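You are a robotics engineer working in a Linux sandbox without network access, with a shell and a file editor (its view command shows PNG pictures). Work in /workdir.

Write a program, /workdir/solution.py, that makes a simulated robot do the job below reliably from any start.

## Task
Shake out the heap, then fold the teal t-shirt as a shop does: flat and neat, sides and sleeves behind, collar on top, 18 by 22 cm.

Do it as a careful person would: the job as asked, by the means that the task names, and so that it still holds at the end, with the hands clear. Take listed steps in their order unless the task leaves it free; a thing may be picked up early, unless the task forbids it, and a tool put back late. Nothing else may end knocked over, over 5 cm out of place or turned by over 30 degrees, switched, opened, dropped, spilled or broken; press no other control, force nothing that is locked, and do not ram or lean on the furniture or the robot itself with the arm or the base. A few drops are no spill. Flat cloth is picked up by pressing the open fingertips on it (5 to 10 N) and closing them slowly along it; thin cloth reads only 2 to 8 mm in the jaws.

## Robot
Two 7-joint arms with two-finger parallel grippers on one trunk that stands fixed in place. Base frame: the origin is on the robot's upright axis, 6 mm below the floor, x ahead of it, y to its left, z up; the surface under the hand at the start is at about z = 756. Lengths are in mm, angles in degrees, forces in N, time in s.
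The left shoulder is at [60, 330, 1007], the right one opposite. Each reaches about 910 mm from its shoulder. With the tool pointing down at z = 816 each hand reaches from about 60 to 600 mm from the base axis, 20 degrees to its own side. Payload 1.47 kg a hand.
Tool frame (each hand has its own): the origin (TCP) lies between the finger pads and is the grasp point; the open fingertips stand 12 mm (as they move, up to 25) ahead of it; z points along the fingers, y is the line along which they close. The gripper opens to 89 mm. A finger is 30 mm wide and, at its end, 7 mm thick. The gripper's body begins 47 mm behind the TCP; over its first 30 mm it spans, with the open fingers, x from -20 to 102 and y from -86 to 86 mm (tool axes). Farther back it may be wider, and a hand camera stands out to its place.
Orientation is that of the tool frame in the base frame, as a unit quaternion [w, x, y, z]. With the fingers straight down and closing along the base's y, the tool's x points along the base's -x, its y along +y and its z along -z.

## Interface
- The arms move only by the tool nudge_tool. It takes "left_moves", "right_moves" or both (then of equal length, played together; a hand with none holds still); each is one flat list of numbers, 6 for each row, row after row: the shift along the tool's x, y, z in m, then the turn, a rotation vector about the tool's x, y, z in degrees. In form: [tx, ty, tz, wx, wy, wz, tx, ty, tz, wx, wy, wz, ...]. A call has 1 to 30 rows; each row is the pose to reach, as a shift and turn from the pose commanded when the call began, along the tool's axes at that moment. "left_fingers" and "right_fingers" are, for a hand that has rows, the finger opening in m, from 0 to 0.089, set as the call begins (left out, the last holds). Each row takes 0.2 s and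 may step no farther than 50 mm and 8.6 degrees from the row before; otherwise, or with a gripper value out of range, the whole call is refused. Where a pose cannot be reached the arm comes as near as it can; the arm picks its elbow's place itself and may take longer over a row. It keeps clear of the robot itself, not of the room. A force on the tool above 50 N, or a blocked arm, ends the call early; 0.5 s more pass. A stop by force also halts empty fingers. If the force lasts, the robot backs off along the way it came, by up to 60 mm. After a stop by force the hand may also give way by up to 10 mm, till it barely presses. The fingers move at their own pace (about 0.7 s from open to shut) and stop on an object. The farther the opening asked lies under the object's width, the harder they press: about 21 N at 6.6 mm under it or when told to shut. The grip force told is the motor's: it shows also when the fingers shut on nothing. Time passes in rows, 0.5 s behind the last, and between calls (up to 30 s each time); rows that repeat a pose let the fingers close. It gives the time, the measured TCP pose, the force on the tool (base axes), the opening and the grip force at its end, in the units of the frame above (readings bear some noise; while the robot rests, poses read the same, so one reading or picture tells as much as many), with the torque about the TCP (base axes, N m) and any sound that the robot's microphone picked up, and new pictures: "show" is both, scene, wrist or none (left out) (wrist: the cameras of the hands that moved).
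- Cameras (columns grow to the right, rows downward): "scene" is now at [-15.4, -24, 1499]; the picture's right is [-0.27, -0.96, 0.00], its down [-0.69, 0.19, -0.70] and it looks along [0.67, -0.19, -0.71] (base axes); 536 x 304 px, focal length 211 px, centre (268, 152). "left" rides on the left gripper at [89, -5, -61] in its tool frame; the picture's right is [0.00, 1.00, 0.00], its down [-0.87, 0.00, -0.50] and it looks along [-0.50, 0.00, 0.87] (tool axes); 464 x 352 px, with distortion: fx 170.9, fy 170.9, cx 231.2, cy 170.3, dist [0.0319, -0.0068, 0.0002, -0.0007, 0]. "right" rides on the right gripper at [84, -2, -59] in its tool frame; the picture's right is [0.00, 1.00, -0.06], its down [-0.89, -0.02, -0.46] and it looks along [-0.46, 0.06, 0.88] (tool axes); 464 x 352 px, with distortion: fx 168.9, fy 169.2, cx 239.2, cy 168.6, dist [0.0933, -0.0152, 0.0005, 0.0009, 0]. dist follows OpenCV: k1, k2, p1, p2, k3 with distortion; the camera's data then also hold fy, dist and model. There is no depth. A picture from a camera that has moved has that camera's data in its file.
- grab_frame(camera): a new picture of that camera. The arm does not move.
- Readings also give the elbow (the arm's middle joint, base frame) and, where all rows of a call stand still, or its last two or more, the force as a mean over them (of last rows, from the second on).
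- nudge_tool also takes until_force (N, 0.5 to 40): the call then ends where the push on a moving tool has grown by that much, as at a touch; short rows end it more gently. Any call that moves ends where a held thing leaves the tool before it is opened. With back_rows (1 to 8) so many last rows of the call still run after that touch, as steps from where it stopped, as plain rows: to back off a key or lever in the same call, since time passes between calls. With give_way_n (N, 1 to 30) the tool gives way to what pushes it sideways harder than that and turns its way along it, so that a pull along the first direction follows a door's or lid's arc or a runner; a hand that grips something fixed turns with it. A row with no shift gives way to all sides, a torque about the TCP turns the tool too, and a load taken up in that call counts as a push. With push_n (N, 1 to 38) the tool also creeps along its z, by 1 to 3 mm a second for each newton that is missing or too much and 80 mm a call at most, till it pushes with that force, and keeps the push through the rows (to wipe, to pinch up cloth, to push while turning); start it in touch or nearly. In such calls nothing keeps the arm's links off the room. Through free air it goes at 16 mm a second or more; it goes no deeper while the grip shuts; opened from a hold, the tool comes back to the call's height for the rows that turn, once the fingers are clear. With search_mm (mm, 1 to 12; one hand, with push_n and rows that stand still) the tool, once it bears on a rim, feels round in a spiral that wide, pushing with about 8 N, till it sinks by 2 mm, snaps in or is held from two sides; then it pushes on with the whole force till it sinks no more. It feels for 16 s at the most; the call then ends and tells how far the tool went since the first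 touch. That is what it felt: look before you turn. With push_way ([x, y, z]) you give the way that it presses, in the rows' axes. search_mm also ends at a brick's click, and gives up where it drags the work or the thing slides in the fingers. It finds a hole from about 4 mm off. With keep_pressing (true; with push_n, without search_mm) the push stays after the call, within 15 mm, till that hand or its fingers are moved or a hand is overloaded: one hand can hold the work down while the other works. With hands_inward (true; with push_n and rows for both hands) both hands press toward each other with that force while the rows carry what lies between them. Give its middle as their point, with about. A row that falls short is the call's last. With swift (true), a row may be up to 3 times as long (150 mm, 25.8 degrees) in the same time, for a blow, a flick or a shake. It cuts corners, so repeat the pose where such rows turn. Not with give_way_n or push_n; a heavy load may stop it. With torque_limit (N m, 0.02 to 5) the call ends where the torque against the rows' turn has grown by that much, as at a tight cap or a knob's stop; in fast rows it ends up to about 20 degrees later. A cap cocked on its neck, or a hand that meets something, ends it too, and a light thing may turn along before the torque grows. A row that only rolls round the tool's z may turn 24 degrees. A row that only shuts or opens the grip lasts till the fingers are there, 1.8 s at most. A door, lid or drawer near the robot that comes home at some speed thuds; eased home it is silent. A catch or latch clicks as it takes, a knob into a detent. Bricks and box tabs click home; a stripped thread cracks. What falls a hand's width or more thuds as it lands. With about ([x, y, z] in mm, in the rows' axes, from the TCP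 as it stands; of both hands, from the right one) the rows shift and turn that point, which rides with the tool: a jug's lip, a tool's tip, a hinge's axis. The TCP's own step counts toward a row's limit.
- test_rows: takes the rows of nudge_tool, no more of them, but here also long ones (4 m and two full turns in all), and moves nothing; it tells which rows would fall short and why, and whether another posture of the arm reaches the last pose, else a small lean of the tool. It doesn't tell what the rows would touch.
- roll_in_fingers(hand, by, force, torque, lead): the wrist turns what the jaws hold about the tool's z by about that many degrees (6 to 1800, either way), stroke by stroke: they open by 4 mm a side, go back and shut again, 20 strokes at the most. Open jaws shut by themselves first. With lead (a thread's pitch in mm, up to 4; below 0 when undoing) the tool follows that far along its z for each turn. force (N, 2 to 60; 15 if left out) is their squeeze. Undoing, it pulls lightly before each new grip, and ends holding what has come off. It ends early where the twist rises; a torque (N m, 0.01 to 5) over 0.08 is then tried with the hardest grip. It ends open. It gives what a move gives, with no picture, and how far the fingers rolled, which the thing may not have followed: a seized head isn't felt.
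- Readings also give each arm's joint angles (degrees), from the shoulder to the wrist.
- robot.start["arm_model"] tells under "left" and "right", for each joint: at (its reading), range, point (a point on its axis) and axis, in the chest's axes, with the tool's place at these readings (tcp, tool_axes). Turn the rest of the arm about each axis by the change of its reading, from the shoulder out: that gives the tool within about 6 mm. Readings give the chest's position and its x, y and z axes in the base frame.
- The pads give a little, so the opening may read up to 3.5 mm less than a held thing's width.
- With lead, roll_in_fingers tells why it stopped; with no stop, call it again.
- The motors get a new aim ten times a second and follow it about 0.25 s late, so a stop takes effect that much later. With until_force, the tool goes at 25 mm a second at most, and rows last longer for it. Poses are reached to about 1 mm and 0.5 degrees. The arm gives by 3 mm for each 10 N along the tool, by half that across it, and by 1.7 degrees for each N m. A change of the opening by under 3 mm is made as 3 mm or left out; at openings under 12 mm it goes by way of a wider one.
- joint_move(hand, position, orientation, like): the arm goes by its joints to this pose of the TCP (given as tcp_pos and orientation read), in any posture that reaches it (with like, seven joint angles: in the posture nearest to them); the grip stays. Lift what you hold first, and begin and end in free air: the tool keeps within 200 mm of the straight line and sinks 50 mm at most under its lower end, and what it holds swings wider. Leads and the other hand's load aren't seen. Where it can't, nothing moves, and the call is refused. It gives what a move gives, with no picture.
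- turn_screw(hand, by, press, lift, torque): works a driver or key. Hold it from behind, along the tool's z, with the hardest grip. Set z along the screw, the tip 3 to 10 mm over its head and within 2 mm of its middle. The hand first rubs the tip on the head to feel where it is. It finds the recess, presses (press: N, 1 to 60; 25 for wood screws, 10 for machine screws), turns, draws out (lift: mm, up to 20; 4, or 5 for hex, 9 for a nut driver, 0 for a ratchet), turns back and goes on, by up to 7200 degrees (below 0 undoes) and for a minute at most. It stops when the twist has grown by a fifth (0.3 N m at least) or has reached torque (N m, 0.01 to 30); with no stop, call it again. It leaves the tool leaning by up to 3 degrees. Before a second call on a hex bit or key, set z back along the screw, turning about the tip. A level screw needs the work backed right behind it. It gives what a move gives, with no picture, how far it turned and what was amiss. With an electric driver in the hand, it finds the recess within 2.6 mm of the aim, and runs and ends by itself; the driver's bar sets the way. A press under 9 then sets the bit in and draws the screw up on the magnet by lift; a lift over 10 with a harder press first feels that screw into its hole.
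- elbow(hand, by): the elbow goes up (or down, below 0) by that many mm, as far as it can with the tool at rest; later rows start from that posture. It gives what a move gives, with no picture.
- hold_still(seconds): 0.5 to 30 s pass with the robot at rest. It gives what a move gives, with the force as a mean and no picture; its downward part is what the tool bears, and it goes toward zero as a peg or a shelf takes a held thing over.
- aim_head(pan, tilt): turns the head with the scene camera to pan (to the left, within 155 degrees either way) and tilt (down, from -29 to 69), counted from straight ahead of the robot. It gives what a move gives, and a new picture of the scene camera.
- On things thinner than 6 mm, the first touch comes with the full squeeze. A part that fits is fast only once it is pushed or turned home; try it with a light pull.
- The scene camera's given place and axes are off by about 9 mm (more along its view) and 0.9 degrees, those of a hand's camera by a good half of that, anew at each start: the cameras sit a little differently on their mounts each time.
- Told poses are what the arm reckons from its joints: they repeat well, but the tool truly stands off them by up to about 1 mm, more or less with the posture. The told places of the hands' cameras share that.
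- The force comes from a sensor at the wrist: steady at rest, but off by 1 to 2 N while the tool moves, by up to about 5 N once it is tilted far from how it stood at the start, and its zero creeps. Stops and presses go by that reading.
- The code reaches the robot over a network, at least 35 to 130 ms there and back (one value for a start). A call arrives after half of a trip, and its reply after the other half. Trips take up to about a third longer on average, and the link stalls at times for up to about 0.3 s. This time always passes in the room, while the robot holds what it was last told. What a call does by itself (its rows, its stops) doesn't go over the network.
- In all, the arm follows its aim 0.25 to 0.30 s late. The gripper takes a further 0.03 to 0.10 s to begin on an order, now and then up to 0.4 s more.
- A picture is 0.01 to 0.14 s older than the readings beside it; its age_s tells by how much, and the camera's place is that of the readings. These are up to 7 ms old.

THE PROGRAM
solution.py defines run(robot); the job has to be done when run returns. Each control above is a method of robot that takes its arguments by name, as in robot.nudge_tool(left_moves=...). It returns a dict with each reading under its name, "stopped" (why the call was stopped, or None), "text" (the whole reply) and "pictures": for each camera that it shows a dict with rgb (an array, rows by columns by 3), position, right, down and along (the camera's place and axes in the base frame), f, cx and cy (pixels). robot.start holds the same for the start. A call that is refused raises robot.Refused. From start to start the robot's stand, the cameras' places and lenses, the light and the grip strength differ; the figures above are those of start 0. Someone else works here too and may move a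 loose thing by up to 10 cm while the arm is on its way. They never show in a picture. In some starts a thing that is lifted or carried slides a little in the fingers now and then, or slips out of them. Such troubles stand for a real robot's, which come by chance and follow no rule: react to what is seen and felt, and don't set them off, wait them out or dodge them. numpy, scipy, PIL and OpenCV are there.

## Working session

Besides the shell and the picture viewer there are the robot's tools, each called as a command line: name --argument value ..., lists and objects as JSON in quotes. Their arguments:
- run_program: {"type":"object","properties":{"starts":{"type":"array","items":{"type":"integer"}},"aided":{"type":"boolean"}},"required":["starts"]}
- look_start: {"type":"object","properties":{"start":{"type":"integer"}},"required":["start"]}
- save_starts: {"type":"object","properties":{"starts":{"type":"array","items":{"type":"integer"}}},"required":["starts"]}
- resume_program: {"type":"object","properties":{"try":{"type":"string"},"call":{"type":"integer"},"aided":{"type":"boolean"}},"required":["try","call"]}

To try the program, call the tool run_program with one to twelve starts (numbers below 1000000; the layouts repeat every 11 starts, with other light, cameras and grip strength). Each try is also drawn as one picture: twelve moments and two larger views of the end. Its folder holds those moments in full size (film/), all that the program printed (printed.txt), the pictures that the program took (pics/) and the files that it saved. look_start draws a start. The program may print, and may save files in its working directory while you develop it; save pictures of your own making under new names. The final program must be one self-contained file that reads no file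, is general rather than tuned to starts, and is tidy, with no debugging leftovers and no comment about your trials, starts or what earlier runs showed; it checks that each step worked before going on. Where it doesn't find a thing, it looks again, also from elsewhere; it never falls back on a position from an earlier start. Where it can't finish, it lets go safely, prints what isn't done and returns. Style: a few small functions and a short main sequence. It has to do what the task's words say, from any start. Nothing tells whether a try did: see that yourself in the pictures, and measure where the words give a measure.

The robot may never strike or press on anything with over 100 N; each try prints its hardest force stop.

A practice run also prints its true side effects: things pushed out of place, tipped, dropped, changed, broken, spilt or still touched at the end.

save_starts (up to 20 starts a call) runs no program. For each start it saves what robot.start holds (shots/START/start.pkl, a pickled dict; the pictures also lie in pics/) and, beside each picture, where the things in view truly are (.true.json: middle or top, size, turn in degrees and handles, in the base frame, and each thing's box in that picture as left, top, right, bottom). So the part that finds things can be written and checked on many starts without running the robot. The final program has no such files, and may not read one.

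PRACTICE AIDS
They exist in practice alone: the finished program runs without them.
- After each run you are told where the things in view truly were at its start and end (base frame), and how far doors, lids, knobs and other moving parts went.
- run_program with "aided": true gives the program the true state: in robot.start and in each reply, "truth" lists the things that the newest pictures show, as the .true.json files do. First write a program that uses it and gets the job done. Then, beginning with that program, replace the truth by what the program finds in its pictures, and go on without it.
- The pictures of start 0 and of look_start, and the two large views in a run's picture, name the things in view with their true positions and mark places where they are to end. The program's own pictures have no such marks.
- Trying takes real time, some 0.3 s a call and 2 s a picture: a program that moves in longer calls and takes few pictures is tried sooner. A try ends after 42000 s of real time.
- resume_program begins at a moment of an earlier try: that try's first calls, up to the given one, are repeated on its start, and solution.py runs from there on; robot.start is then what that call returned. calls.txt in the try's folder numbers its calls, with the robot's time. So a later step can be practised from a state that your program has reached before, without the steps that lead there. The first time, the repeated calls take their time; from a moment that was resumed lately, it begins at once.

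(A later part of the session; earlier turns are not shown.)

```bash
                spread_by(bench, lie, HEM_CORNERS, np.array([[1, 1], [1, -1]]))
                face_down = True
            else:
                shake_out(bench, cloth)
        except Failed as trouble:
            print("Trying again:", trouble)
            put_down(bench)
    raise Failed("the shirt could not be spread flat")


def put_down(bench):
    """Lowers whatever is still held to the table, and lets go."""
    arms, table = bench.arms, bench.table
    holding = [hand for hand in HANDS if 0.8 < arms.width(hand) < 30]
    if len(holding) == 1 and arms.position(holding[0])[2] > table.z + 120:
        hand = holding[0]
        arms.move({OTHER[hand]: parked(OTHER[hand])}, {hand: place(hand, table.spot(280), arms.position(hand)[2])},
                  {hand: place(hand, table.spot(250, 150 * SIDE[hand]), table.z + 80)})
    elif len(holding) == 2:
        arms.move(apart({hand: place(hand, arms.position(hand), table.z + 80, arms.pose(hand)[3]) for hand in HANDS}))
    bench.let_go(*HANDS)
EOF
cat > src/6_fold.py <<'EOF'


# ---------------------------------------------------------------- folding

WIDTH, LENGTH = 180.0, 220.0


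def fold_over(bench, grips, targets, width, rest_height):
    """Pinches two points, carries them in an arc to their targets and lets go."""
    arms, z = bench.arms, bench.table.z
    which = bench.pinch_two(grips, width)
    start = {hand: arms.pose(hand) for hand in HANDS}
    stations = []
    for angle in (25, 50, 75, 100, 125, 150, 180):
        part, rise = (1 - toward(angle)[0]) / 2, toward(angle)[1]
        poses = {}
        for hand in HANDS:
            way = targets[which[hand]] - start[hand][:2]
            height = z + 27 + part * rest_height + VARIANT["arc"] * rise * np.linalg.norm(way) / 2
            poses[hand] = place(hand, start[hand][:2] + part * way, height, start[hand][3], -VARIANT["roll"] * part * unit(way))
        stations.append(apart(poses))
    arms.move(*stations, step=90)
    say(bench, "folded")  # DEV
    keep(bench, "placed", [arms.view("scene")])  # DEV
    arms.check_hold(*HANDS)
    bench.let_go(*HANDS, width=35)


def fold_side(bench, lie, cloth, side, crease):
    """Folds one side and its sleeve onto the back, so that the folded edge lies this far from the middle line."""
    along, out = toward(lie.axis), side * toward(lie.axis + 90)
    grips, targets = [], []
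    for corner, sticks_out, inset in ((HALF_OUTLINE[8], (-1, 1), VARIANT["hem_inset"]), (HALF_OUTLINE[5], (0.2, 1), VARIANT["sleeve_inset"])):
        way = unit(sticks_out[0] * along + sticks_out[1] * out)
        tip = cloth.tip(lie.middle + lie.size * (corner[0] * along + corner[1] * out), way)
        grips.append((tip + inset[0] * along + inset[1] * out, out if VARIANT["across"] else turned(way, 90)))
        a, c = lie.size * corner + inset
        targets.append(lie.middle + a * along + (2 * crease - c + VARIANT["takes"]) * out)
    print("side", side, grips, targets)  # DEV
    fold_over(bench, grips, targets, VARIANT["fold_width"], 14)


def extent(cloth, axis):
    """The middle of the rectangle that the cloth fills along this axis, its length and its width."""
    points = turned(cloth.points, -axis)
    cells = np.round((points - points.min(0)) / 10).astype(int)
    ends = points[:, 0].min(), points[:, 0].max()
    sides = [np.median([pick(points[cells[:, 0] == k, 1]) for k in np.unique(cells[:, 0])]) for pick in (min, max)]
    return turned(np.array([np.mean(ends), np.mean(sides)]), axis), ends[1] - ends[0], sides[1] - sides[0]


def fold_in_half(bench, cloth, axis):
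    """Turns the collar's end of the strip over onto the hem's end."""
    middle, length, width = extent(cloth, axis)
    along, grips, targets = toward(axis), [], []
    inset = VARIANT["top_inset"]
    for side in (1, -1):
        out = side * toward(axis + 90)
        way = unit(along + out)
        tip = cloth.tip(middle + (length / 2 - 15) * along + width / 2 * out, way)
        spot = tip + inset[0] * along + inset[1] * out
        grips.append((spot, along if VARIANT["across"] else turned(way, 90)))
        below_collar = length / 2 - (spot - middle) @ along
        targets.append(middle + (below_collar - length / 2) * along + (width / 2 + inset[1]) * out)
    print("half", middle, length, width, grips, targets)  # DEV
    fold_over(bench, grips, targets, VARIANT["fold_width"], 25)


def fold(bench, lie, cloth):
    fold_side(bench, lie, cloth, 1, WIDTH / 2)
    cloth = bench.survey(lie.middle, "side1")
    lie = refined(cloth, [*lie.middle, lie.axis, lie.size, WIDTH / 2, 90])
    print("after side 1", lie.error, lie.middle, lie.axis, lie.size, lie.crease_at, bearing(lie.normal))  # DEV
    fold_side(bench, lie, cloth, -1, np.clip(WIDTH - lie.crease_at * lie.size, 70, 110))
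    cloth = bench.survey(lie.middle, "side2")
    fold_in_half(bench, cloth, lie.axis)
    cloth = bench.survey(lie.middle, "half")
    print("end", extent(cloth, lie.axis))  # DEV


def run(robot):
    bench = Bench(robot)
    choose_variant(bench)  # DEV
    try:
        fold(bench, *spread(bench))
    except Failed as trouble:
        print("Not done:", trouble)
        put_down(bench)
        bench.survey()
EOF
cat > dev/hooks.py <<'EOF'


import pickle, time
_LOG = open("log.txt", "w", buffering=1); _T0 = time.time(); _N = [0]
def print(*a):
    _LOG.write(" ".join(str(x) for x in a) + "\n")
def say(bench, tag):
    a = bench.arms; s = a.state
    print(f"{tag:9s} t {s['clock']} r {time.time()-_T0:.0f}", *[f"| {h[0]} {a.pose(h).round().astype(int).tolist()} w {s[h+'_width']} F {s[h+'_wrist_force']}" for h in HANDS])
def keep(bench, tag, views):
    _N[0] += 1
    s = {k: v for k, v in bench.arms.state.items() if k != "pictures"}
    print(f"KEEP {_N[0]:02d}_{tag} t {s['clock']}", [(t["lies_open"], t["top_z"]) for t in s.get("truth") or []])
    pickle.dump(dict(views=[v.__dict__ for v in views], mounts=bench.mounts, table=bench.table.__dict__, state=s), open(f"k{_N[0]:02d}_{tag}.pkl", "wb"))
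def note_call(a):
    if a.state.get("stopped") and "as much as was asked" not in a.state["stopped"]:
        print("STOPPED", a.state["clock"], a.state["stopped"])
    for line in a.state["text"].split("\n"):
        if ":" not in line[:24] and "joints allow" not in line and "as much as was asked" not in line:
            print("   >>", a.state["clock"], line[:220])
def note_path(a, paths):
    n = max(map(len, paths.values()))
    c = [clearance({h: paths[h][i] if h in paths else a.pose(h) for h in HANDS}) for i in range(n)]
    if min(c) < 10:
        i = int(np.argmin(c)); print("TIGHT", a.state["clock"], round(min(c)), i, n, [(paths[h][i] if h in paths else a.pose(h)).round().tolist() for h in HANDS])
def note_end(a, paths, options):
    for h in paths:
        e = a.pose(h) - paths[h][-1]
        if "until_force" not in options and (np.linalg.norm(e[:3]) > 9 or np.linalg.norm(e[3:]) > 4):
            print("SHORT", a.state["clock"], h, e.round(), paths[h][-1].round(), a.state[h + "_joint angles"])
EOF
cat > dev/variant.py <<'EOF'

VARIANT = {}
def choose_variant(bench):
    x = bench.arms.robot.start["left_tcp_pos"][0]
    starts = [362.2,432.0,397.6,416.5,369.3,409.7,399.1,347.7,375.7,438.8,411.8,446.4]
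    n = int(np.argmin(np.abs(np.array(starts) - x)))
    VARIANT.update([dict(shoulder=(156, 137), shoulder_way=(0.9, 0.45), shoulder_width=40),
                    dict(shoulder=(146, 138), shoulder_way=(-0.45, 0.9), shoulder_width=40),
                    dict(shoulder=(130, 178), shoulder_way=(0.85, 0.53), shoulder_width=40)][n % 3])
    VARIANT.update([dict(across=True, hem_inset=(20, -10), sleeve_inset=(-12, -20), top_inset=(-8, -20), fold_width=36, takes=25),
                    dict(across=False, hem_inset=(12, -12), sleeve_inset=(-3, -17), top_inset=(-12, -12), fold_width=55, takes=12)][n % 2])
    VARIANT.update(arc=0.75, roll=[0, 30][n // 6])
    print("VARIANT", n, VARIANT)
EOF
cat > dev/build.sh <<'EOF'
#!/bin/bash
cd /workdir
if [ "$1" = final ]; then cat src/*.py | grep -v '# DEV$' > solution.py
else cat src/*.py dev/hooks.py dev/variant.py $@ > solution.py; fi
EOF
chmod +x dev/build.sh; dev/build.sh
cat > dev/mock.py <<'EOF'
"""Kinematic dry run: scripted cloth shapes rendered into the cameras."""
import sys, os, pickle, copy, numpy as np, cv2
from scipy.spatial.transform import Rotation as Ro
os.makedirs('/tmp/mock',exist_ok=True); os.chdir('/tmp/mock')
G={}; exec(open('/workdir/solution.py').read(),G)
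start=int(sys.argv[1]); face=int(sys.argv[2])
class Robot:
    class Refused(Exception): pass
    def __init__(s):
        s.start=pickle.load(open(f'/workdir/shots/{start}/start.pkl','rb')); s.st=copy.deepcopy(s.start); s.shape=None; s.white=None
        s.mount={}
        for h in G['HANDS']:
            p=s.start['pictures'][h]; R=s.R(h).as_matrix(); s.mount[h]={k:R.T@(p[k]-(np.array(s.st[h+'_tcp_pos']) if k=='position' else 0)) for k in ('position','right','down','along')}
    def R(s,h): return Ro.from_quat(np.roll(s.st[h+'_orientation'],-1))
    def nudge_tool(s,**k):
        s.st=dict(s.st); s.st['stopped']=None; s.st['text']=''; n=0
        for h in G['HANDS']:
            if h+'_moves' not in k: assert h+'_fingers' not in k; continue
            rows=np.array(k[h+'_moves']).reshape(-1,6); assert 1<=len(rows)<=30 and n in (0,len(rows)); n=len(rows); m=3 if k.get('swift') else 1
            prev=np.zeros(6)
            for r in rows:
                assert np.linalg.norm(r[:3]-prev[:3])<=0.05*m,r-prev
                assert np.degrees((Ro.from_rotvec(prev[3:],degrees=True).inv()*Ro.from_rotvec(r[3:],degrees=True)).magnitude())<=8.6*m,(r,prev)
                prev=r
            R=s.R(h); p=np.array(s.st[h+'_tcp_pos']); d=R.apply(r[:3]*1000)
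            if k.get('until_force'):
                s.st['stopped']='as much as was asked'; d=d*0.3
                if d[2]<-5: d[2]=768-p[2]
            old=G['bearing'](G['leaning'](-lean(R)).apply(R.apply([1,0,0])))-G['azimuth'](h,p)
            j=list(s.st[h+'_joint angles'])
            for r in rows:
                R2=R*Ro.from_rotvec(r[3:],degrees=True); new=G['bearing'](G['leaning'](-lean(R2)).apply(R2.apply([1,0,0])))-G['azimuth'](h,p+R.apply(r[:3]*1000))
                j[6]+=G['SIDE'][h]*G['wrap'](new-old); old=new
                if abs(j[6])>160: print('J7',h,j[6],s.st['clock'])
            s.st[h+'_joint angles']=j
            s.st[h+'_tcp_pos']=list(p+d); s.st[h+'_orientation']=list(np.roll(R2.as_quat(),1))
            if h+'_fingers' in k: s.st[h+'_width']=max(k[h+'_fingers']*1000,4)
        s.st['clock']=round(s.st['clock']+0.6+0.2*n+(1.7 if k.get('push_n') else 0),1)
        return s.st
    def aim_head(s,**k): return s.st
    def hold_still(s,**k): return s.st
    def grab_frame(s,camera):
        p=dict(s.start['pictures'][camera]); p['dist']=None
        if camera!='scene':
            R=s.R(camera).as_matrix()
            for k,v in s.mount[camera].items(): p[k]=R@v+(np.array(s.st[camera+'_tcp_pos']) if k=='position' else 0)
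        H,W=p['rgb'].shape[:2]; v,u=np.mgrid[:H,:W]
        d=p['along']+((u-p['cx'])/p['f'])[...,None]*p['right']+((v-p['cy'])/p.get('fy',p['f']))[...,None]*p['down']
        xy=(p['position']+d*((758-p['position'][2])/np.minimum(d[...,2:],-1e-3)))[...,:2]
        im=np.full((H,W,3),(60,55,50),np.uint8); im[(np.abs(xy[...,1])<400)&(np.abs(xy[...,0]-580)<350)]=(170,130,90)
        im[s.shape(xy)]=(70,140,145)
        if s.white is not None: im[s.white(xy)]=(220,220,220)
        p['rgb']=im; return dict(s.st,pictures={camera:p})
def lean(R):
    z=R.apply([0,0,1]); return np.degrees(np.arccos(np.clip(-z[2],-1,1)))*G['unit'](z[:2])
r=Robot()
blob=lambda c,a,b:(lambda xy:np.abs(xy[...,0]-c[0])/a+np.abs(xy[...,1]-c[1])/b<1)
def lie(*p):
    l=G['Lie'](*p); return lambda xy:l.outside(l.in_pattern(xy))<0
r.shape=blob((600,-220),110,100)
def after(name,fn):
    f=G[name]
    def g(*a,**k):
        out=f(*a,**k); fn(*a); return out
    G[name]=g
cnt=dict(lay=0,down=0,fold=0); ax=180 if face else 0
def laid(b,h,*a):
    cnt['lay']+=1; p=b.arms.position(h); L=300 if cnt['lay']==1 else 500; r.shape=blob((p[0],p[1]-G['SIDE'][h]*L/2),90,L/2)
def down(*a):
    cnt['down']+=1; r.shape=lie(370,20,-38,1,22,217) if cnt['down']==1 else lie(490,0,ax,1)
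def folded(*a):
    cnt['fold']+=1
    strip=lambda lo,hi:(lambda xy:(np.abs(xy[...,1])<90)&(np.cos(np.radians(ax))*(xy[...,0]-490)>lo)&(np.cos(np.radians(ax))*(xy[...,0]-490)<hi))
    r.shape=[lie(490,0,ax,1,90,90),strip(-215,210),strip(-215,5)][min(cnt['fold'],3)-1]
    if cnt['fold']==3: r.white=blob((490-np.cos(np.radians(ax))*60,0),40,70)
after('shake_and_lay',laid); after('lay_down',down); after('fold_over',folded)
f0=G['print_faces_robot']; G['print_faces_robot']=lambda b:(f0(b),face)[1]
G['run'](r)
print(open('log.txt').read())
EOF
python3 dev/mock.py 1 1 | grep -v -E "^(over|KEEP)" | cut -c1-190 | sed 's/ F \[0.0, 0.0, 0.0\]//g; s/ F \[0.0.*//'; python3 dev/mock.py 6 0 | grep -E "^(TIGHT|J7|SHORT|folded|Not|Try|end)" | cut -c1-190
```

```text
   >> 1.4 
   >> 2.8 
   >> 4.2 
   >> 5.2 
   >> 5.2 
VARIANT 1 {'shoulder': (146, 138), 'shoulder_way': (-0.45, 0.9), 'shoulder_width': 40, 'across': False, 'hem_inset': (12, -12), 'sleeve_inset': (-3, -17), 'top_inset': (-12, -12), 'fold_widt
   >> 6.8 
fit 24.2 189.5 size 0.368 axis 47 crease 1000 0 | 19.0 186.7 size 0.378 axis 128 crease 172 -86 |
   >> 8.4 
   >> 9.6 
   >> 12.1 
pinched   t 12.1 r 1 | l [380, 410, 1090, 14, 0, 0] w 89.0 | r [510, -220, 780, 0, 0, 0] w 4
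   >> 14.1 
   >> 15.9 
   >> 18.5 
laid      t 18.5 r 1 | l [380, 410, 1090, 14, 0, 0] w 89.0 | r [478, -300, 806, 60, 0, 0] w 4
   >> 19.3 
   >> 20.3 
   >> 22.5 
   >> 24.1 
   >> 26.6 
pinched   t 26.6 r 1 | l [479, -21, 780, -90, 0, 0] w 4 | r [380, -410, 1090, -14, 0, 0] w 45.0
   >> 28.4 
   >> 30.2 
   >> 32.8 
laid      t 32.8 r 1 | l [478, 300, 806, -60, 0, 0] w 4 | r [380, -410, 1090, -14, 0, 0] w 45.0
   >> 34.2 
   >> 35.8 
   >> 38.3 
pinched   t 38.3 r 2 | l [478, 300, 806, -60, 0, 0] w 4 | r [478, -175, 780, 87, 0, 0] w 4
   >> 39.9 
   >> 40.9 
taut 484  t 40.9 r 2 | l [518, 242, 1146, -60, 0, 0] w 4 | r [518, -242, 1146, 87, 0, 0] w 4
   >> 43.3 
   >> 44.1 
   >> 45.9 
fit 52.3 113.0 size 0.779 axis 320 crease 1000 0 | 0.9 7.9 size 0.988 axis 322 crease 22 -143 |
   >> 47.7 
   >> 49.5 
   >> 52.0 
pinched   t 52.0 r 2 | l [393, 258, 780, -99, 0, 0] w 4 | r [380, -410, 1090, -14, 0, 0] w 89.0
   >> 54.0 
   >> 55.8 
   >> 58.4 
laid      t 58.4 r 2 | l [478, 300, 806, -60, 0, 0] w 4 | r [380, -410, 1090, -14, 0, 0] w 89.0
   >> 59.8 
   >> 61.4 
   >> 63.9 
pinched   t 63.9 r 2 | l [478, 300, 806, -60, 0, 0] w 4 | r [478, -175, 780, 88, 0, 0] w 4
   >> 65.5 
   >> 66.5 
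taut 484  t 66.5 r 2 | l [518, 242, 1146, -60, 0, 0] w 4 | r [518, -242, 1146, 88, 0, 0] w 4
   >> 68.9 
   >> 69.7 
   >> 71.5 
fit 0.8 3.1 size 0.990 axis 180 crease 1000 0 | 0.8 3.1 size 0.990 axis 180 crease 230 113 |
   >> 73.1 
   >> 75.6 
pinched   t 75.6 r 3 | l [345, 136, 782, -26, 0, 0] w 4 | r [380, -410, 1090, -14, 0, 0] w 89.0
   >> 77.2 
   >> 79.7 
pinched   t 79.7 r 3 | l [345, 136, 787, -26, 0, 0] w 4 | r [345, -137, 782, 27, 0, 0] w 4
   >> 81.3 
   >> 82.1 
taut 264  t 82.1 r 3 | l [518, 132, 1177, -27, 0, 0] w 4 | r [518, -132, 1177, 27, 0, 0] w 4
print share 0.0 0.286875
   >> 84.7 
   >> 85.5 
   >> 87.1 
fit 0.8 3.1 size 0.990 axis 180 crease 1000 0 | 0.8 3.1 size 0.990 axis 180 crease 242 115 |
side 1 [(array([ 692.37871772, -144.4213201 ]), array([0.70585048, 0.70836085])), (array([ 399.36981859, -231.79470149]), array([ 0.98092726, -0.1943752 ]))] [array([690.44611538, -45.392297
   >> 89.1 
   >> 91.6 
pinched   t 91.6 r 3 | l [399, -232, 781, -101, 0, 0] w 4 | r [380, -410, 1090, -14, 0, 0] w 89.0
   >> 93.6 
   >> 96.1 
pinched   t 96.1 r 3 | l [399, -232, 786, -101, 13, -21] w 4 | r [692, -144, 781, -45, 0, 0] w 4
   >> 98.1 
folded    t 98.1 r 4 | l [397, 40, 797, -101, 0, 0] w 4 | r [690, -45, 797, -45, 0, 0] w 4
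   >> 98.9 
   >> 100.9 
after side 1 0.7665601078293168 [ 4.89521146e+02 -4.67983706e-01] 179.90295689303517 0.990428243042823 88.46256301391566 90.301902231789
side -1 [(array([690.37969256, 146.42034186]), array([-0.70590813,  0.70830341])), (array([398.57120244, 230.59494322]), array([-0.98091144, -0.19445502]))] [array([690.54812364,  49.4914437
   >> 102.9 
   >> 105.4 
pinched   t 105.4 r 4 | l [380, 410, 1090, 14, 0, 0] w 89.0 | r [399, 231, 781, 101, 0, 0] w 4
   >> 107.4 
   >> 109.9 
pinched   t 109.9 r 4 | l [690, 146, 781, 45, 0, 0] w 4 | r [399, 231, 786, 101, 13, 21] w 4
   >> 111.9 
folded    t 111.9 r 4 | l [691, 49, 797, 45, 0, 0] w 4 | r [396, -36, 797, 101, 0, 0] w 4
   >> 112.7 
   >> 114.7 
half [4.91906923e+02 4.58881773e-02] 424.0163290463951 176.13185778705153 [(array([293.62030744, -74.42034186]), array([ 0.70590813, -0.70830341])), (array([295.57965814,  76.37969256]), arr
   >> 116.3 
   >> 118.8 
pinched   t 118.8 r 4 | l [380, 410, 1090, 14, 0, 0] w 89.0 | r [294, -74, 781, 45, 0, 0] w 4
   >> 120.6 
   >> 123.1 
pinched   t 123.1 r 4 | l [296, 76, 781, -45, 0, 0] w 4 | r [294, -74, 786, 45, 30, 33] w 4
TIGHT 123.1 -15 7 10 [[643.0, 76.0, 894.0, -45.0, 28.0, -12.0], [644.0, -76.0, 895.0, 45.0, 14.0, 6.0]]
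   >> 125.5 
folded    t 125.5 r 4 | l [688, 76, 808, -45, 42, -17] w 4 | r [690, -76, 808, 45, 0, 0] w 4
   >> 126.3 
   >> 128.1 
end (array([ 5.94894972e+02, -9.98445215e-03]), np.float64(218.04033661465877), np.float64(175.99636011320297))

folded    t 98.9 r 3 | l [574, -25, 797, 0, 0, 30] w 4 F [0.0, 0.0, 0.0] | r [297, 57, 797, 0, 3, 34] w 4 F [0.0, 0.0, 0.0]
folded    t 111.9 r 4 | l [297, -61, 797, 0, 0, -30] w 4 F [0.0, 0.0, 0.0] | r [574, 20, 797, 0, 4, -27] w 4 F [0.0, 0.0, 0.0]
TIGHT 112.7 4 2 7 [[297.0, -61.0, 926.0, 0.0, -0.0, -30.0], [574.0, 20.0, 926.0, 0.0, 4.0, -27.0]]
folded    t 125.3 r 4 | l [288, 68, 808, 90, 30, 0] w 4 F [0.0, 0.0, 0.0] | r [288, -68, 808, -90, 30, 0] w 4 F [0.0, 0.0, 0.0]
end (array([ 3.8598197e+02, -2.2389999e-02]), np.float64(220.04758399360134), np.float64(176.07935632945376))
```

```bash
cd /workdir && ls -la . src dev runs | head -120 && wc -l src/*
```

```text
.:
total 80
drwxr-xr-x  8 agent agent  4096 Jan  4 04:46 .
drwxr-xr-x 22 root  root   4096 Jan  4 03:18 ..
drwxr-xr-x  2 agent agent  4096 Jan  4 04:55 dev
drwxr-xr-x  2 agent agent  4096 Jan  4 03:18 pics
drwxr-xr-x 26 agent agent  4096 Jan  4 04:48 runs
drwxr-xr-x 22 agent agent  4096 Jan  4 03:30 shots
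-rw-r--r--  1 agent agent 43785 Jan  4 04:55 solution.py
drwxr-xr-x  2 agent agent  4096 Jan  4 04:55 src
drwxr-xr-x  3 agent agent  4096 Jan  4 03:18 start0

dev:
total 2980
drwxr-xr-x 2 agent agent    4096 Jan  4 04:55 .
drwxr-xr-x 8 agent agent    4096 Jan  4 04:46 ..
-rw-r--r-- 1 agent agent    7485 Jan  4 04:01 base.py
-rwxr-xr-x 1 agent agent     163 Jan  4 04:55 build.sh
-rw-r--r-- 1 agent agent    1542 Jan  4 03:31 cam.py
-rw-r--r-- 1 agent agent     848 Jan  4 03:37 e1.py
-rw-r--r-- 1 agent agent    2761 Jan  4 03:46 e2.py
-rw-r--r-- 1 agent agent    4733 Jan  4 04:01 e3.py
-rw-r--r-- 1 agent agent    1928 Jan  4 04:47 e4.py
-rw-r--r-- 1 agent agent    1789 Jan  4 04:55 hooks.py
-rw-r--r-- 1 agent agent 1044650 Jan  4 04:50 m.png
-rw-r--r-- 1 agent agent 1922366 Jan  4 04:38 m2.png
-rw-r--r-- 1 agent agent    4615 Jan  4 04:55 mock.py
-rw-r--r-- 1 agent agent     597 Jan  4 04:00 mont.py
-rw-r--r-- 1 agent agent    1174 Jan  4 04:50 t_cal.py
-rw-r--r-- 1 agent agent     975 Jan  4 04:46 t_fit.py
-rw-r--r-- 1 agent agent     872 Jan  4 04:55 variant.py
-rw-r--r-- 1 agent agent    1151 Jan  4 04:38 view.py

runs:
total 104
drwxr-xr-x 26 agent agent 4096 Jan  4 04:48 .
drwxr-xr-x  8 agent agent 4096 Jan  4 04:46 ..
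drwxr-xr-x  4 agent agent 4096 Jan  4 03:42 002_start1
drwxr-xr-x  4 agent agent 4096 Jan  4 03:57 003_start0
drwxr-xr-x  4 agent agent 4096 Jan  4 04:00 003_start1
drwxr-xr-x  4 agent agent 4096 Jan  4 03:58 003_start5
drwxr-xr-x  4 agent agent 4096 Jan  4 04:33 004_start0
drwxr-xr-x  4 agent agent 4096 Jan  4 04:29 004_start1
drwxr-xr-x  4 agent agent 4096 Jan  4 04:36 004_start10
drwxr-xr-x  4 agent agent 4096 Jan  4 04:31 004_start11
drwxr-xr-x  4 agent agent 4096 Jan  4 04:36 004_start2
drwxr-xr-x  4 agent agent 4096 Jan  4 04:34 004_start3
drwxr-xr-x  4 agent agent 4096 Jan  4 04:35 004_start4
drwxr-xr-x  4 agent agent 4096 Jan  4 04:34 004_start5
drwxr-xr-x  4 agent agent 4096 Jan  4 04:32 004_start6
drwxr-xr-x  4 agent agent 4096 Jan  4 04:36 004_start7
drwxr-xr-x  4 agent agent 4096 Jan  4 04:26 004_start8
drwxr-xr-x  4 agent agent 4096 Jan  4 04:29 004_start9
drwxr-xr-x  4 agent agent 4096 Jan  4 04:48 005_start0
drwxr-xr-x  4 agent agent 4096 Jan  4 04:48 005_start1
drwxr-xr-x  4 agent agent 4096 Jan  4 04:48 005_start15
drwxr-xr-x  4 agent agent 4096 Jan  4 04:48 005_start2
drwxr-xr-x  4 agent agent 4096 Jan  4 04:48 005_start20
drwxr-xr-x  4 agent agent 4096 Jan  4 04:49 005_start6
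drwxr-xr-x  4 agent agent 4096 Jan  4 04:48 005_start7
drwxr-xr-x  4 agent agent 4096 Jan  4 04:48 005_start8

src:
total 68
drwxr-xr-x 2 agent agent 4096 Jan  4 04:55 .
drwxr-xr-x 8 agent agent 4096 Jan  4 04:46 ..
-rw-r--r-- 1 agent agent 1041 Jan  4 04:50 0_head.py
-rw-r--r-- 1 agent agent 6551 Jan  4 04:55 1_arms.py
-rw-r--r-- 1 agent agent 8506 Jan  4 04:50 2_vision.py
-rw-r--r-- 1 agent agent 5662 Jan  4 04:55 3_shape.py
-rw-r--r-- 1 agent agent 6137 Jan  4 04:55 4_bench.py
-rw-r--r-- 1 agent agent 9080 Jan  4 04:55 5_spread.py
-rw-r--r-- 1 agent agent 4147 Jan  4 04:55 6_fold.py
   38 src/0_head.py
  151 src/1_arms.py
  159 src/2_vision.py
  122 src/3_shape.py
  110 src/4_bench.py
  195 src/5_spread.py
   89 src/6_fold.py
  864 total
```

```bash
cd /workdir && cat src/0_head.py src/1_arms.py src/2_vision.py
```

```text
"""Shakes out a crumpled t-shirt, spreads it face down and folds it as a shop does.

Lengths are in mm and angles in degrees, in the robot's base frame.
"""
import itertools

import cv2
import numpy as np
from scipy import ndimage, optimize
from scipy.spatial.transform import Rotation

HANDS = ("left", "right")
SIDE = {"left": 1.0, "right": -1.0}
OTHER = {"left": "right", "right": "left"}
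SHOULDER = {hand: np.array([60.0, 330.0 * SIDE[hand], 1007.0]) for hand in HANDS}
OPEN = 89.0
ROUGH_TABLE_Z = 756.0


def unit(v):
    return np.asarray(v, float) / (np.linalg.norm(v) + 1e-12)


def bearing(v):
    return float(np.degrees(np.arctan2(v[1], v[0])))


def toward(angle):
    return np.array([np.cos(np.radians(angle)), np.sin(np.radians(angle))])


def wrap(angle, period=360.0):
    return (angle + period / 2) % period - period / 2


def turned(points, angle):
    c, s = np.cos(np.radians(angle)), np.sin(np.radians(angle))
    return np.stack([c * points[..., 0] - s * points[..., 1], s * points[..., 0] + c * points[..., 1]], -1)


# ---------------------------------------------------------------- arms
# A pose is x, y, z of the grasp point, the heading of the hand's camera side, and the fingers' lean toward x and y.

class Failed(Exception):
    """A step didn't work."""


def azimuth(hand, xy):
    return bearing(np.asarray(xy[:2]) - SHOULDER[hand][:2])


def leaning(lean):
    return Rotation.from_rotvec([lean[1], -lean[0], 0.0], degrees=True)


def rotation(pose):
    return leaning(pose[4:]) * Rotation.from_euler("xz", [180.0, pose[3]], degrees=True)


def tip_depth(width, lean=0.0):
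    """How far the fingertips reach below the grasp point."""
    return np.dot([np.interp(width, [30, 60, 75, 89], [24.3, 21, 17.5, 12]), 15], toward(lean))


def wrist(hand, pose):
    return pose[:3] + leaning(pose[4:]).apply([*-76 * toward(azimuth(hand, pose)), 247])


def leaned_out(hand, pose, by):
    return pose + np.r_[0, 0, 0, 0, by * toward(azimuth(hand, pose))]


def place(hand, xy, z, heading=None, lean=(0.0, 0.0)):
    """The pose at this point, leaning outward as far as the arm's reach needs."""
    pose = np.array([xy[0], xy[1], z, azimuth(hand, xy) if heading is None else heading, *lean], float)
    for by in range(0, 80, 2):
        if np.linalg.norm(wrist(hand, leaned_out(hand, pose, by)) - SHOULDER[hand]) < 632:
            break
    return leaned_out(hand, pose, by)


HAND_BALLS = np.array([[0, 0, 0, 28], [0, 35, -55, 42], [0, -35, -55, 42], [90, 0, -65, 36], [45, 0, -100, 30],
                       [0, 0, -105, 55], [0, 0, -155, 48], [0, 0, -200, 48], [0, 0, -247, 52]], float)


def arm_balls(hand, pose):
    """Centres and radii of balls that stand for the hand and its arm, with the elbow up."""
    joint = wrist(hand, pose)
    way, span = unit(joint - SHOULDER[hand]), min(np.linalg.norm(joint - SHOULDER[hand]), 645)
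    part = (span ** 2 + 297 ** 2 - 351 ** 2) / (2 * span)
    elbow = SHOULDER[hand] + part * way + np.sqrt(max(297 ** 2 - part ** 2, 0)) * unit([0, 0, 1] - way[2] * way)
    links = np.vstack([np.linspace(joint, elbow, 7), np.linspace(elbow, SHOULDER[hand], 5)[1:]])
    return (np.vstack([pose[:3] + rotation(pose).apply(HAND_BALLS[:, :3]), links]),
            np.r_[HAND_BALLS[:, 3], np.full(len(links), 60.0)])


def clearance(poses):
    (a, ra), (b, rb) = (arm_balls(hand, poses[hand]) for hand in HANDS)
    return (np.linalg.norm(a[:, None] - b, axis=-1) - ra[:, None] - rb).min()


def apart(poses, free=HANDS, gap=20.0):
    """These two poses, with the free hands leaned toward their own shoulders till the arms are clear."""
    choices = itertools.product(*[range(0, 56, 5) if hand in free else [0] for hand in HANDS])
    tried = []
    for leans in sorted(choices, key=np.linalg.norm):
        tried.append({hand: leaned_out(hand, poses[hand], by) for hand, by in zip(HANDS, leans)})
        if clearance(tried[-1]) >= gap:
            return tried[-1]
    return max(tried, key=clearance)


def parked(hand):
    return place(hand, [380, 410 * SIDE[hand]], 1090)


class Arms:
    """Moves both hands through absolute poses and keeps their newest readings."""

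    def __init__(self, robot):
        self.robot, self.state = robot, robot.start

    def call(self, name, **arguments):
        self.state = getattr(self.robot, name)(**arguments)
        note_call(self)  # DEV

    def position(self, hand):
        return np.array(self.state[hand + "_tcp_pos"], float)

    def tool(self, hand):
        return Rotation.from_quat(np.roll(self.state[hand + "_orientation"], -1))

    def width(self, hand):
        return self.state[hand + "_width"]

    def pose(self, hand):
        x, _, z = self.tool(hand).as_matrix().T
        lean = np.degrees(np.arccos(np.clip(-z[2], -1, 1))) * unit(z[:2])
        about = azimuth(hand, self.position(hand)) + SIDE[hand] * self.state[hand + "_joint angles"][6]
        heading = about + wrap(bearing(leaning(-lean).apply(x)) - about)
        return np.array([*self.position(hand), heading, *lean])

    def raised(self, hand, by):
        pose = self.pose(hand)
        return place(hand, pose, pose[2] + by, pose[3], pose[4:])

    def rows(self, hand, path):
        start, back = self.position(hand), self.tool(hand).inv()
        rows = [[*back.apply(p[:3] - start) / 1000, *(back * rotation(p)).as_rotvec(degrees=True)] for p in path]
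        return np.round(rows, 5).ravel().tolist()

    def move(self, *stations, step=110.0, fingers=None, **options):
        """Takes the hands through the stations, each a dict of poses, at `step` mm a row at most."""
        paths = {hand: [self.pose(hand)] for hand in HANDS if any(hand in s for s in (*stations, fingers or {}))}
        turn = 8.0 if step <= 45 else min(step / 4.5, 24.0)
        for station in stations:
            legs = {hand: station.get(hand, path[-1]) - path[-1] for hand, path in paths.items()}
            count = max(max(np.linalg.norm(leg[:3]) / step, np.linalg.norm(leg[3:]) / turn) for leg in legs.values())
            count = max(1, int(np.ceil(count)))
            for hand, leg in legs.items():
                paths[hand] += list(paths[hand][-1] + leg * np.arange(1, count + 1)[:, None] / count)
        options.update({hand + "_fingers": width / 1000 for hand, width in (fingers or {}).items()})
        if step > 45:
            options["swift"] = True
        note_path(self, paths)  # DEV
        for first in range(1, max(map(len, paths.values())), 30):
            moves = {hand + "_moves": self.rows(hand, path[first:first + 30]) for hand, path in paths.items()}
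            self.call("nudge_tool", **moves, **options)
            if self.state["stopped"] and "until_force" not in options:
                raise Failed("a move was stopped: " + self.state["stopped"])
        note_end(self, paths, options)  # DEV

    def grip(self, widths, **options):
        self.call("nudge_tool", **{hand + "_moves": [0.0] * 6 for hand in widths},
                  **{hand + "_fingers": width / 1000 for hand, width in widths.items()}, **options)

    def check_hold(self, *hands):
        for hand in hands:
            if not 0.8 < self.width(hand) < 30:
                raise Failed(f"the {hand} hand holds no cloth")

    def view(self, camera):
        picture = self.robot.grab_frame(camera=camera)["pictures"][camera]
        return self.as_view(camera, picture)

    def as_view(self, camera, picture):
        if camera == "scene":
            return View(picture)
        return View(picture, camera, self.position(camera), self.tool(camera).as_matrix(), self.width(camera))


# ---------------------------------------------------------------- pictures

CELL = 2.0
ORIGIN = np.array([120.0, -560.0])
GRID = ORIGIN + CELL * np.stack(np.mgrid[:470, :560], -1)


def at_height(xy, z):
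    return np.concatenate([xy, np.full_like(xy[..., :1], z)], -1)


class View:
    """A picture with its camera; for a hand's camera also the fingers that hide a part of it."""

    def __init__(self, picture, hand=None, tcp=None, tool=None, width=OPEN):
        self.picture, self.hand, self.tcp, self.tool, self.width = picture, hand, tcp, tool, width

    def camera(self, mount):
        """The camera's place and axes, corrected by a shift and turn of its mount."""
        axes = np.column_stack([self.picture[k] for k in ("right", "down", "along")])
        turn = Rotation.from_rotvec(mount[3:], degrees=True).as_matrix()
        return self.picture["position"] + axes @ mount[:3], axes @ turn

    def sample(self, points, mount):
        """The colours at a grid of points, and which of them are in sight."""
        pic = self.picture
        eye, axes = self.camera(mount)
        rays = (points - eye) @ axes
        x, y = (rays[..., k] / np.maximum(rays[..., 2], 1.0) for k in (0, 1))
        k1, k2, p1, p2, k3 = pic["dist"] if pic.get("dist") is not None else np.zeros(5)
        r2 = np.minimum(x * x + y * y, 3.0)
        gain = 1 + k1 * r2 + k2 * r2 ** 2 + k3 * r2 ** 3
        u = pic["cx"] + pic["f"] * (x * gain + 2 * p1 * x * y + p2 * (r2 + 2 * x * x))
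        v = pic["cy"] + pic.get("fy", pic["f"]) * (y * gain + p1 * (r2 + 2 * y * y) + 2 * p2 * x * y)
        rows, columns = pic["rgb"].shape[:2]
        seen = (r2 < 3) & (u > 1) & (u < columns - 2) & (v > 1) & (v < rows - 2)
        if self.hand:
            start, way = (eye - self.tcp) @ self.tool, (points - eye) @ self.tool
            cross = start + way * (20 - start[2]) / np.maximum(way[..., 2:], 1.0)
            seen &= (cross[..., 0] > 24) | (np.abs(cross[..., 1]) < self.width / 2 - 10)
        rgb = cv2.remap(pic["rgb"].astype(np.float32), u.astype(np.float32), v.astype(np.float32), cv2.INTER_LINEAR)
        return rgb, seen

    def drift(self, xy, z, mount):
        """How a point of the table's picture moves for each mm and degree by which the mount is changed."""
        eye, axes = self.camera(mount)
        ray, columns = (np.r_[xy, z] - eye) @ axes, []
        for change in np.eye(6):
            eye, axes = self.camera(mount + 0.1 * change)
            way = axes @ ray
            columns.append((eye[:2] + way[:2] * (z - eye[2]) / way[2] - xy) / 0.1)
        return np.column_stack(columns)


def tealness(rgb):
    cool = (rgb[..., 1] + rgb[..., 2]) / 2
    return (cool - rgb[..., 0]) / (cool + rgb[..., 0] + 20)


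def whiteness(rgb):
    """Where a picture is both colourless and much brighter than the cloth around it."""
    teal = tealness(rgb) > 0.15
    level = np.median(rgb[teal][:, 0]) if teal.any() else 255.0
    return (np.abs(tealness(rgb)) < 0.11) & (rgb.min(-1) > min(1.6 * level, 200))


def biggest(mask):
    labels, count = ndimage.label(mask)
    return labels == 1 + np.argmax(np.bincount(labels.ravel())[1:]) if count else mask


class Table:
    """The free part of the table's top: a rectangle found as the stretch of one colour ahead of the robot."""

    def __init__(self, views):
        self.z = ROUGH_TABLE_Z
        colours, weights = 0.0, 1e-6
        for view in views:
            rgb, seen = view.sample(at_height(GRID, self.z), np.zeros(6))
            seen &= ~ndimage.binary_dilation(tealness(rgb) > 0.12, iterations=6)
            logs = np.log(rgb + 10)
            logs -= np.median(logs[seen & (np.linalg.norm(GRID - [500, 0], axis=-1) < 220)], axis=0)
            colours, weights = colours + logs * seen[..., None], weights + seen[..., None]
        colours = colours / weights
        brightness = colours.mean(-1)
        strange = np.minimum(np.abs(brightness) / 0.8 + np.abs(colours[..., 0] - colours[..., 2]) / 0.3, 1.5)
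        found = [self.edges(strange, angle) for angle in np.arange(-15.0, 15.1, 1.0)]
        _, self.angle, self.near, self.far, self.right, self.left = max(found)

    @staticmethod
    def edges(strange, angle):
        along, across = np.arange(130.0, 1050.0, CELL), np.arange(-540.0, 540.0, CELL)
        cells = (turned(np.stack(np.meshgrid(along, across, indexing="ij"), -1), angle) - ORIGIN) / CELL
        image = ndimage.map_coordinates(strange, np.moveaxis(cells, -1, 0), order=1, mode="nearest")
        ahead = ndimage.gaussian_filter1d(image[:, np.abs(across) < 230].mean(1), 2, order=1)
        beside = ndimage.gaussian_filter1d(image[np.abs(along - 560) < 220].mean(0), 2, order=1)
        steps = [(-ahead * (along < 450), along), (ahead * (along > 650), along),
                 (-beside * (across < -150), across), (beside * (across > 150), across)]
        return (sum(step.max() for step, _ in steps), angle, *(at[np.argmax(step)] for step, at in steps))

    def margin(self, xy):
        """How far inside the free top these points lie."""
        along, across = np.moveaxis(turned(np.asarray(xy, float), -self.angle), -1, 0)
        return np.minimum.reduce([along - self.near, self.far - along, across - self.right, self.left - across])

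    def spot(self, depth, aside=0.0):
        """The point this far in from the near edge, and this far to the left of the middle."""
        return turned(np.array([self.near + depth, (self.left + self.right) / 2 + aside]), self.angle)


def grain_shifts(first, second, half=22, reach=12):
    """Matches patches of wood grain between two pictures of the table: place, shift and its weight."""
    for i, j in itertools.product(range(40, GRID.shape[0] - 40, 30), range(40, GRID.shape[1] - 40, 30)):
        patch, area = (image[i - r:i + r, j - r:j + r] for image, r in ((first, half), (second, half + reach)))
        if np.isnan(patch).any() or np.isnan(area).any():
            continue
        score = cv2.matchTemplate(area, patch, cv2.TM_CCOEFF_NORMED)
        a, b = np.unravel_index(np.argmax(score), score.shape)
        if score[a, b] < 0.4 or min(a, b) == 0 or max(a, b) == 2 * reach:
            continue
        s = score[a - 1:a + 2, b - 1:b + 2].astype(float)
        twist = (s[0, 2] + s[2, 0] - s[0, 0] - s[2, 2]) / 4
        bend = np.array([[2 * s[1, 1] - s[0, 1] - s[2, 1], twist], [twist, 2 * s[1, 1] - s[1, 0] - s[1, 2]]])
        if np.linalg.eigvalsh(bend)[0] > 0.002:
            fine = np.linalg.solve(bend, [(s[2, 1] - s[0, 1]) / 2, (s[1, 2] - s[1, 0]) / 2])
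            yield GRID[i, j], CELL * (np.array([a, b]) - reach + fine), np.linalg.cholesky(bend).T


def fit_mounts(views, table):
    """The corrections to both hand cameras under which their pictures of the table agree."""
    mounts, spread = np.zeros((2, 6)), np.tile([5, 5, 5, 0.5, 0.5, 0.5], 2)
    for _ in range(2):
        grains, rows, wanted = [], [], []
        for view in views:
            rgb, seen = view.sample(at_height(GRID, table.z), mounts[HANDS.index(view.hand)])
            seen &= (table.margin(GRID) > 15) & ~ndimage.binary_dilation(tealness(rgb) > 0.05, iterations=15)
            logs = np.log(rgb.mean(-1) + 10)
            grain = cv2.GaussianBlur(logs, (0, 0), 0.8) - cv2.GaussianBlur(logs, (0, 0), 5)
            grains.append(np.where(seen, grain, np.nan).astype(np.float32))
        for a, b in itertools.combinations(range(len(views)), 2):
            for xy, shift, weight in grain_shifts(grains[a], grains[b]):
                row = np.zeros((2, 2, 6))
                for view, sign in ((views[a], 1), (views[b], -1)):
                    k = HANDS.index(view.hand)
                    row[:, k] += sign * view.drift(xy, table.z, mounts[k])
                rows += list(weight @ row.reshape(2, 12))
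                wanted += list(weight @ shift)
        if len(rows) < 60:
            break
        rows, wanted, change = np.array(rows), np.array(wanted), np.zeros(12)
        for tolerance in (4, 2, 1, 0.5, 0.3, 0.2, 0.2):
            trust = 3 / np.hypot(1, (rows @ change - wanted) / tolerance)
            change = np.linalg.lstsq(np.vstack([rows * trust[:, None], np.diag(1 / spread)]),
                                     np.r_[wanted * trust, -mounts.ravel() / spread], rcond=None)[0]
        mounts += change.reshape(2, 6)
        print("cal", len(rows), np.median(np.abs(wanted)).round(3), np.median(np.abs(rows @ change - wanted)).round(3), mounts.round(1).tolist())  # DEV
    return dict(zip(HANDS, mounts))
```

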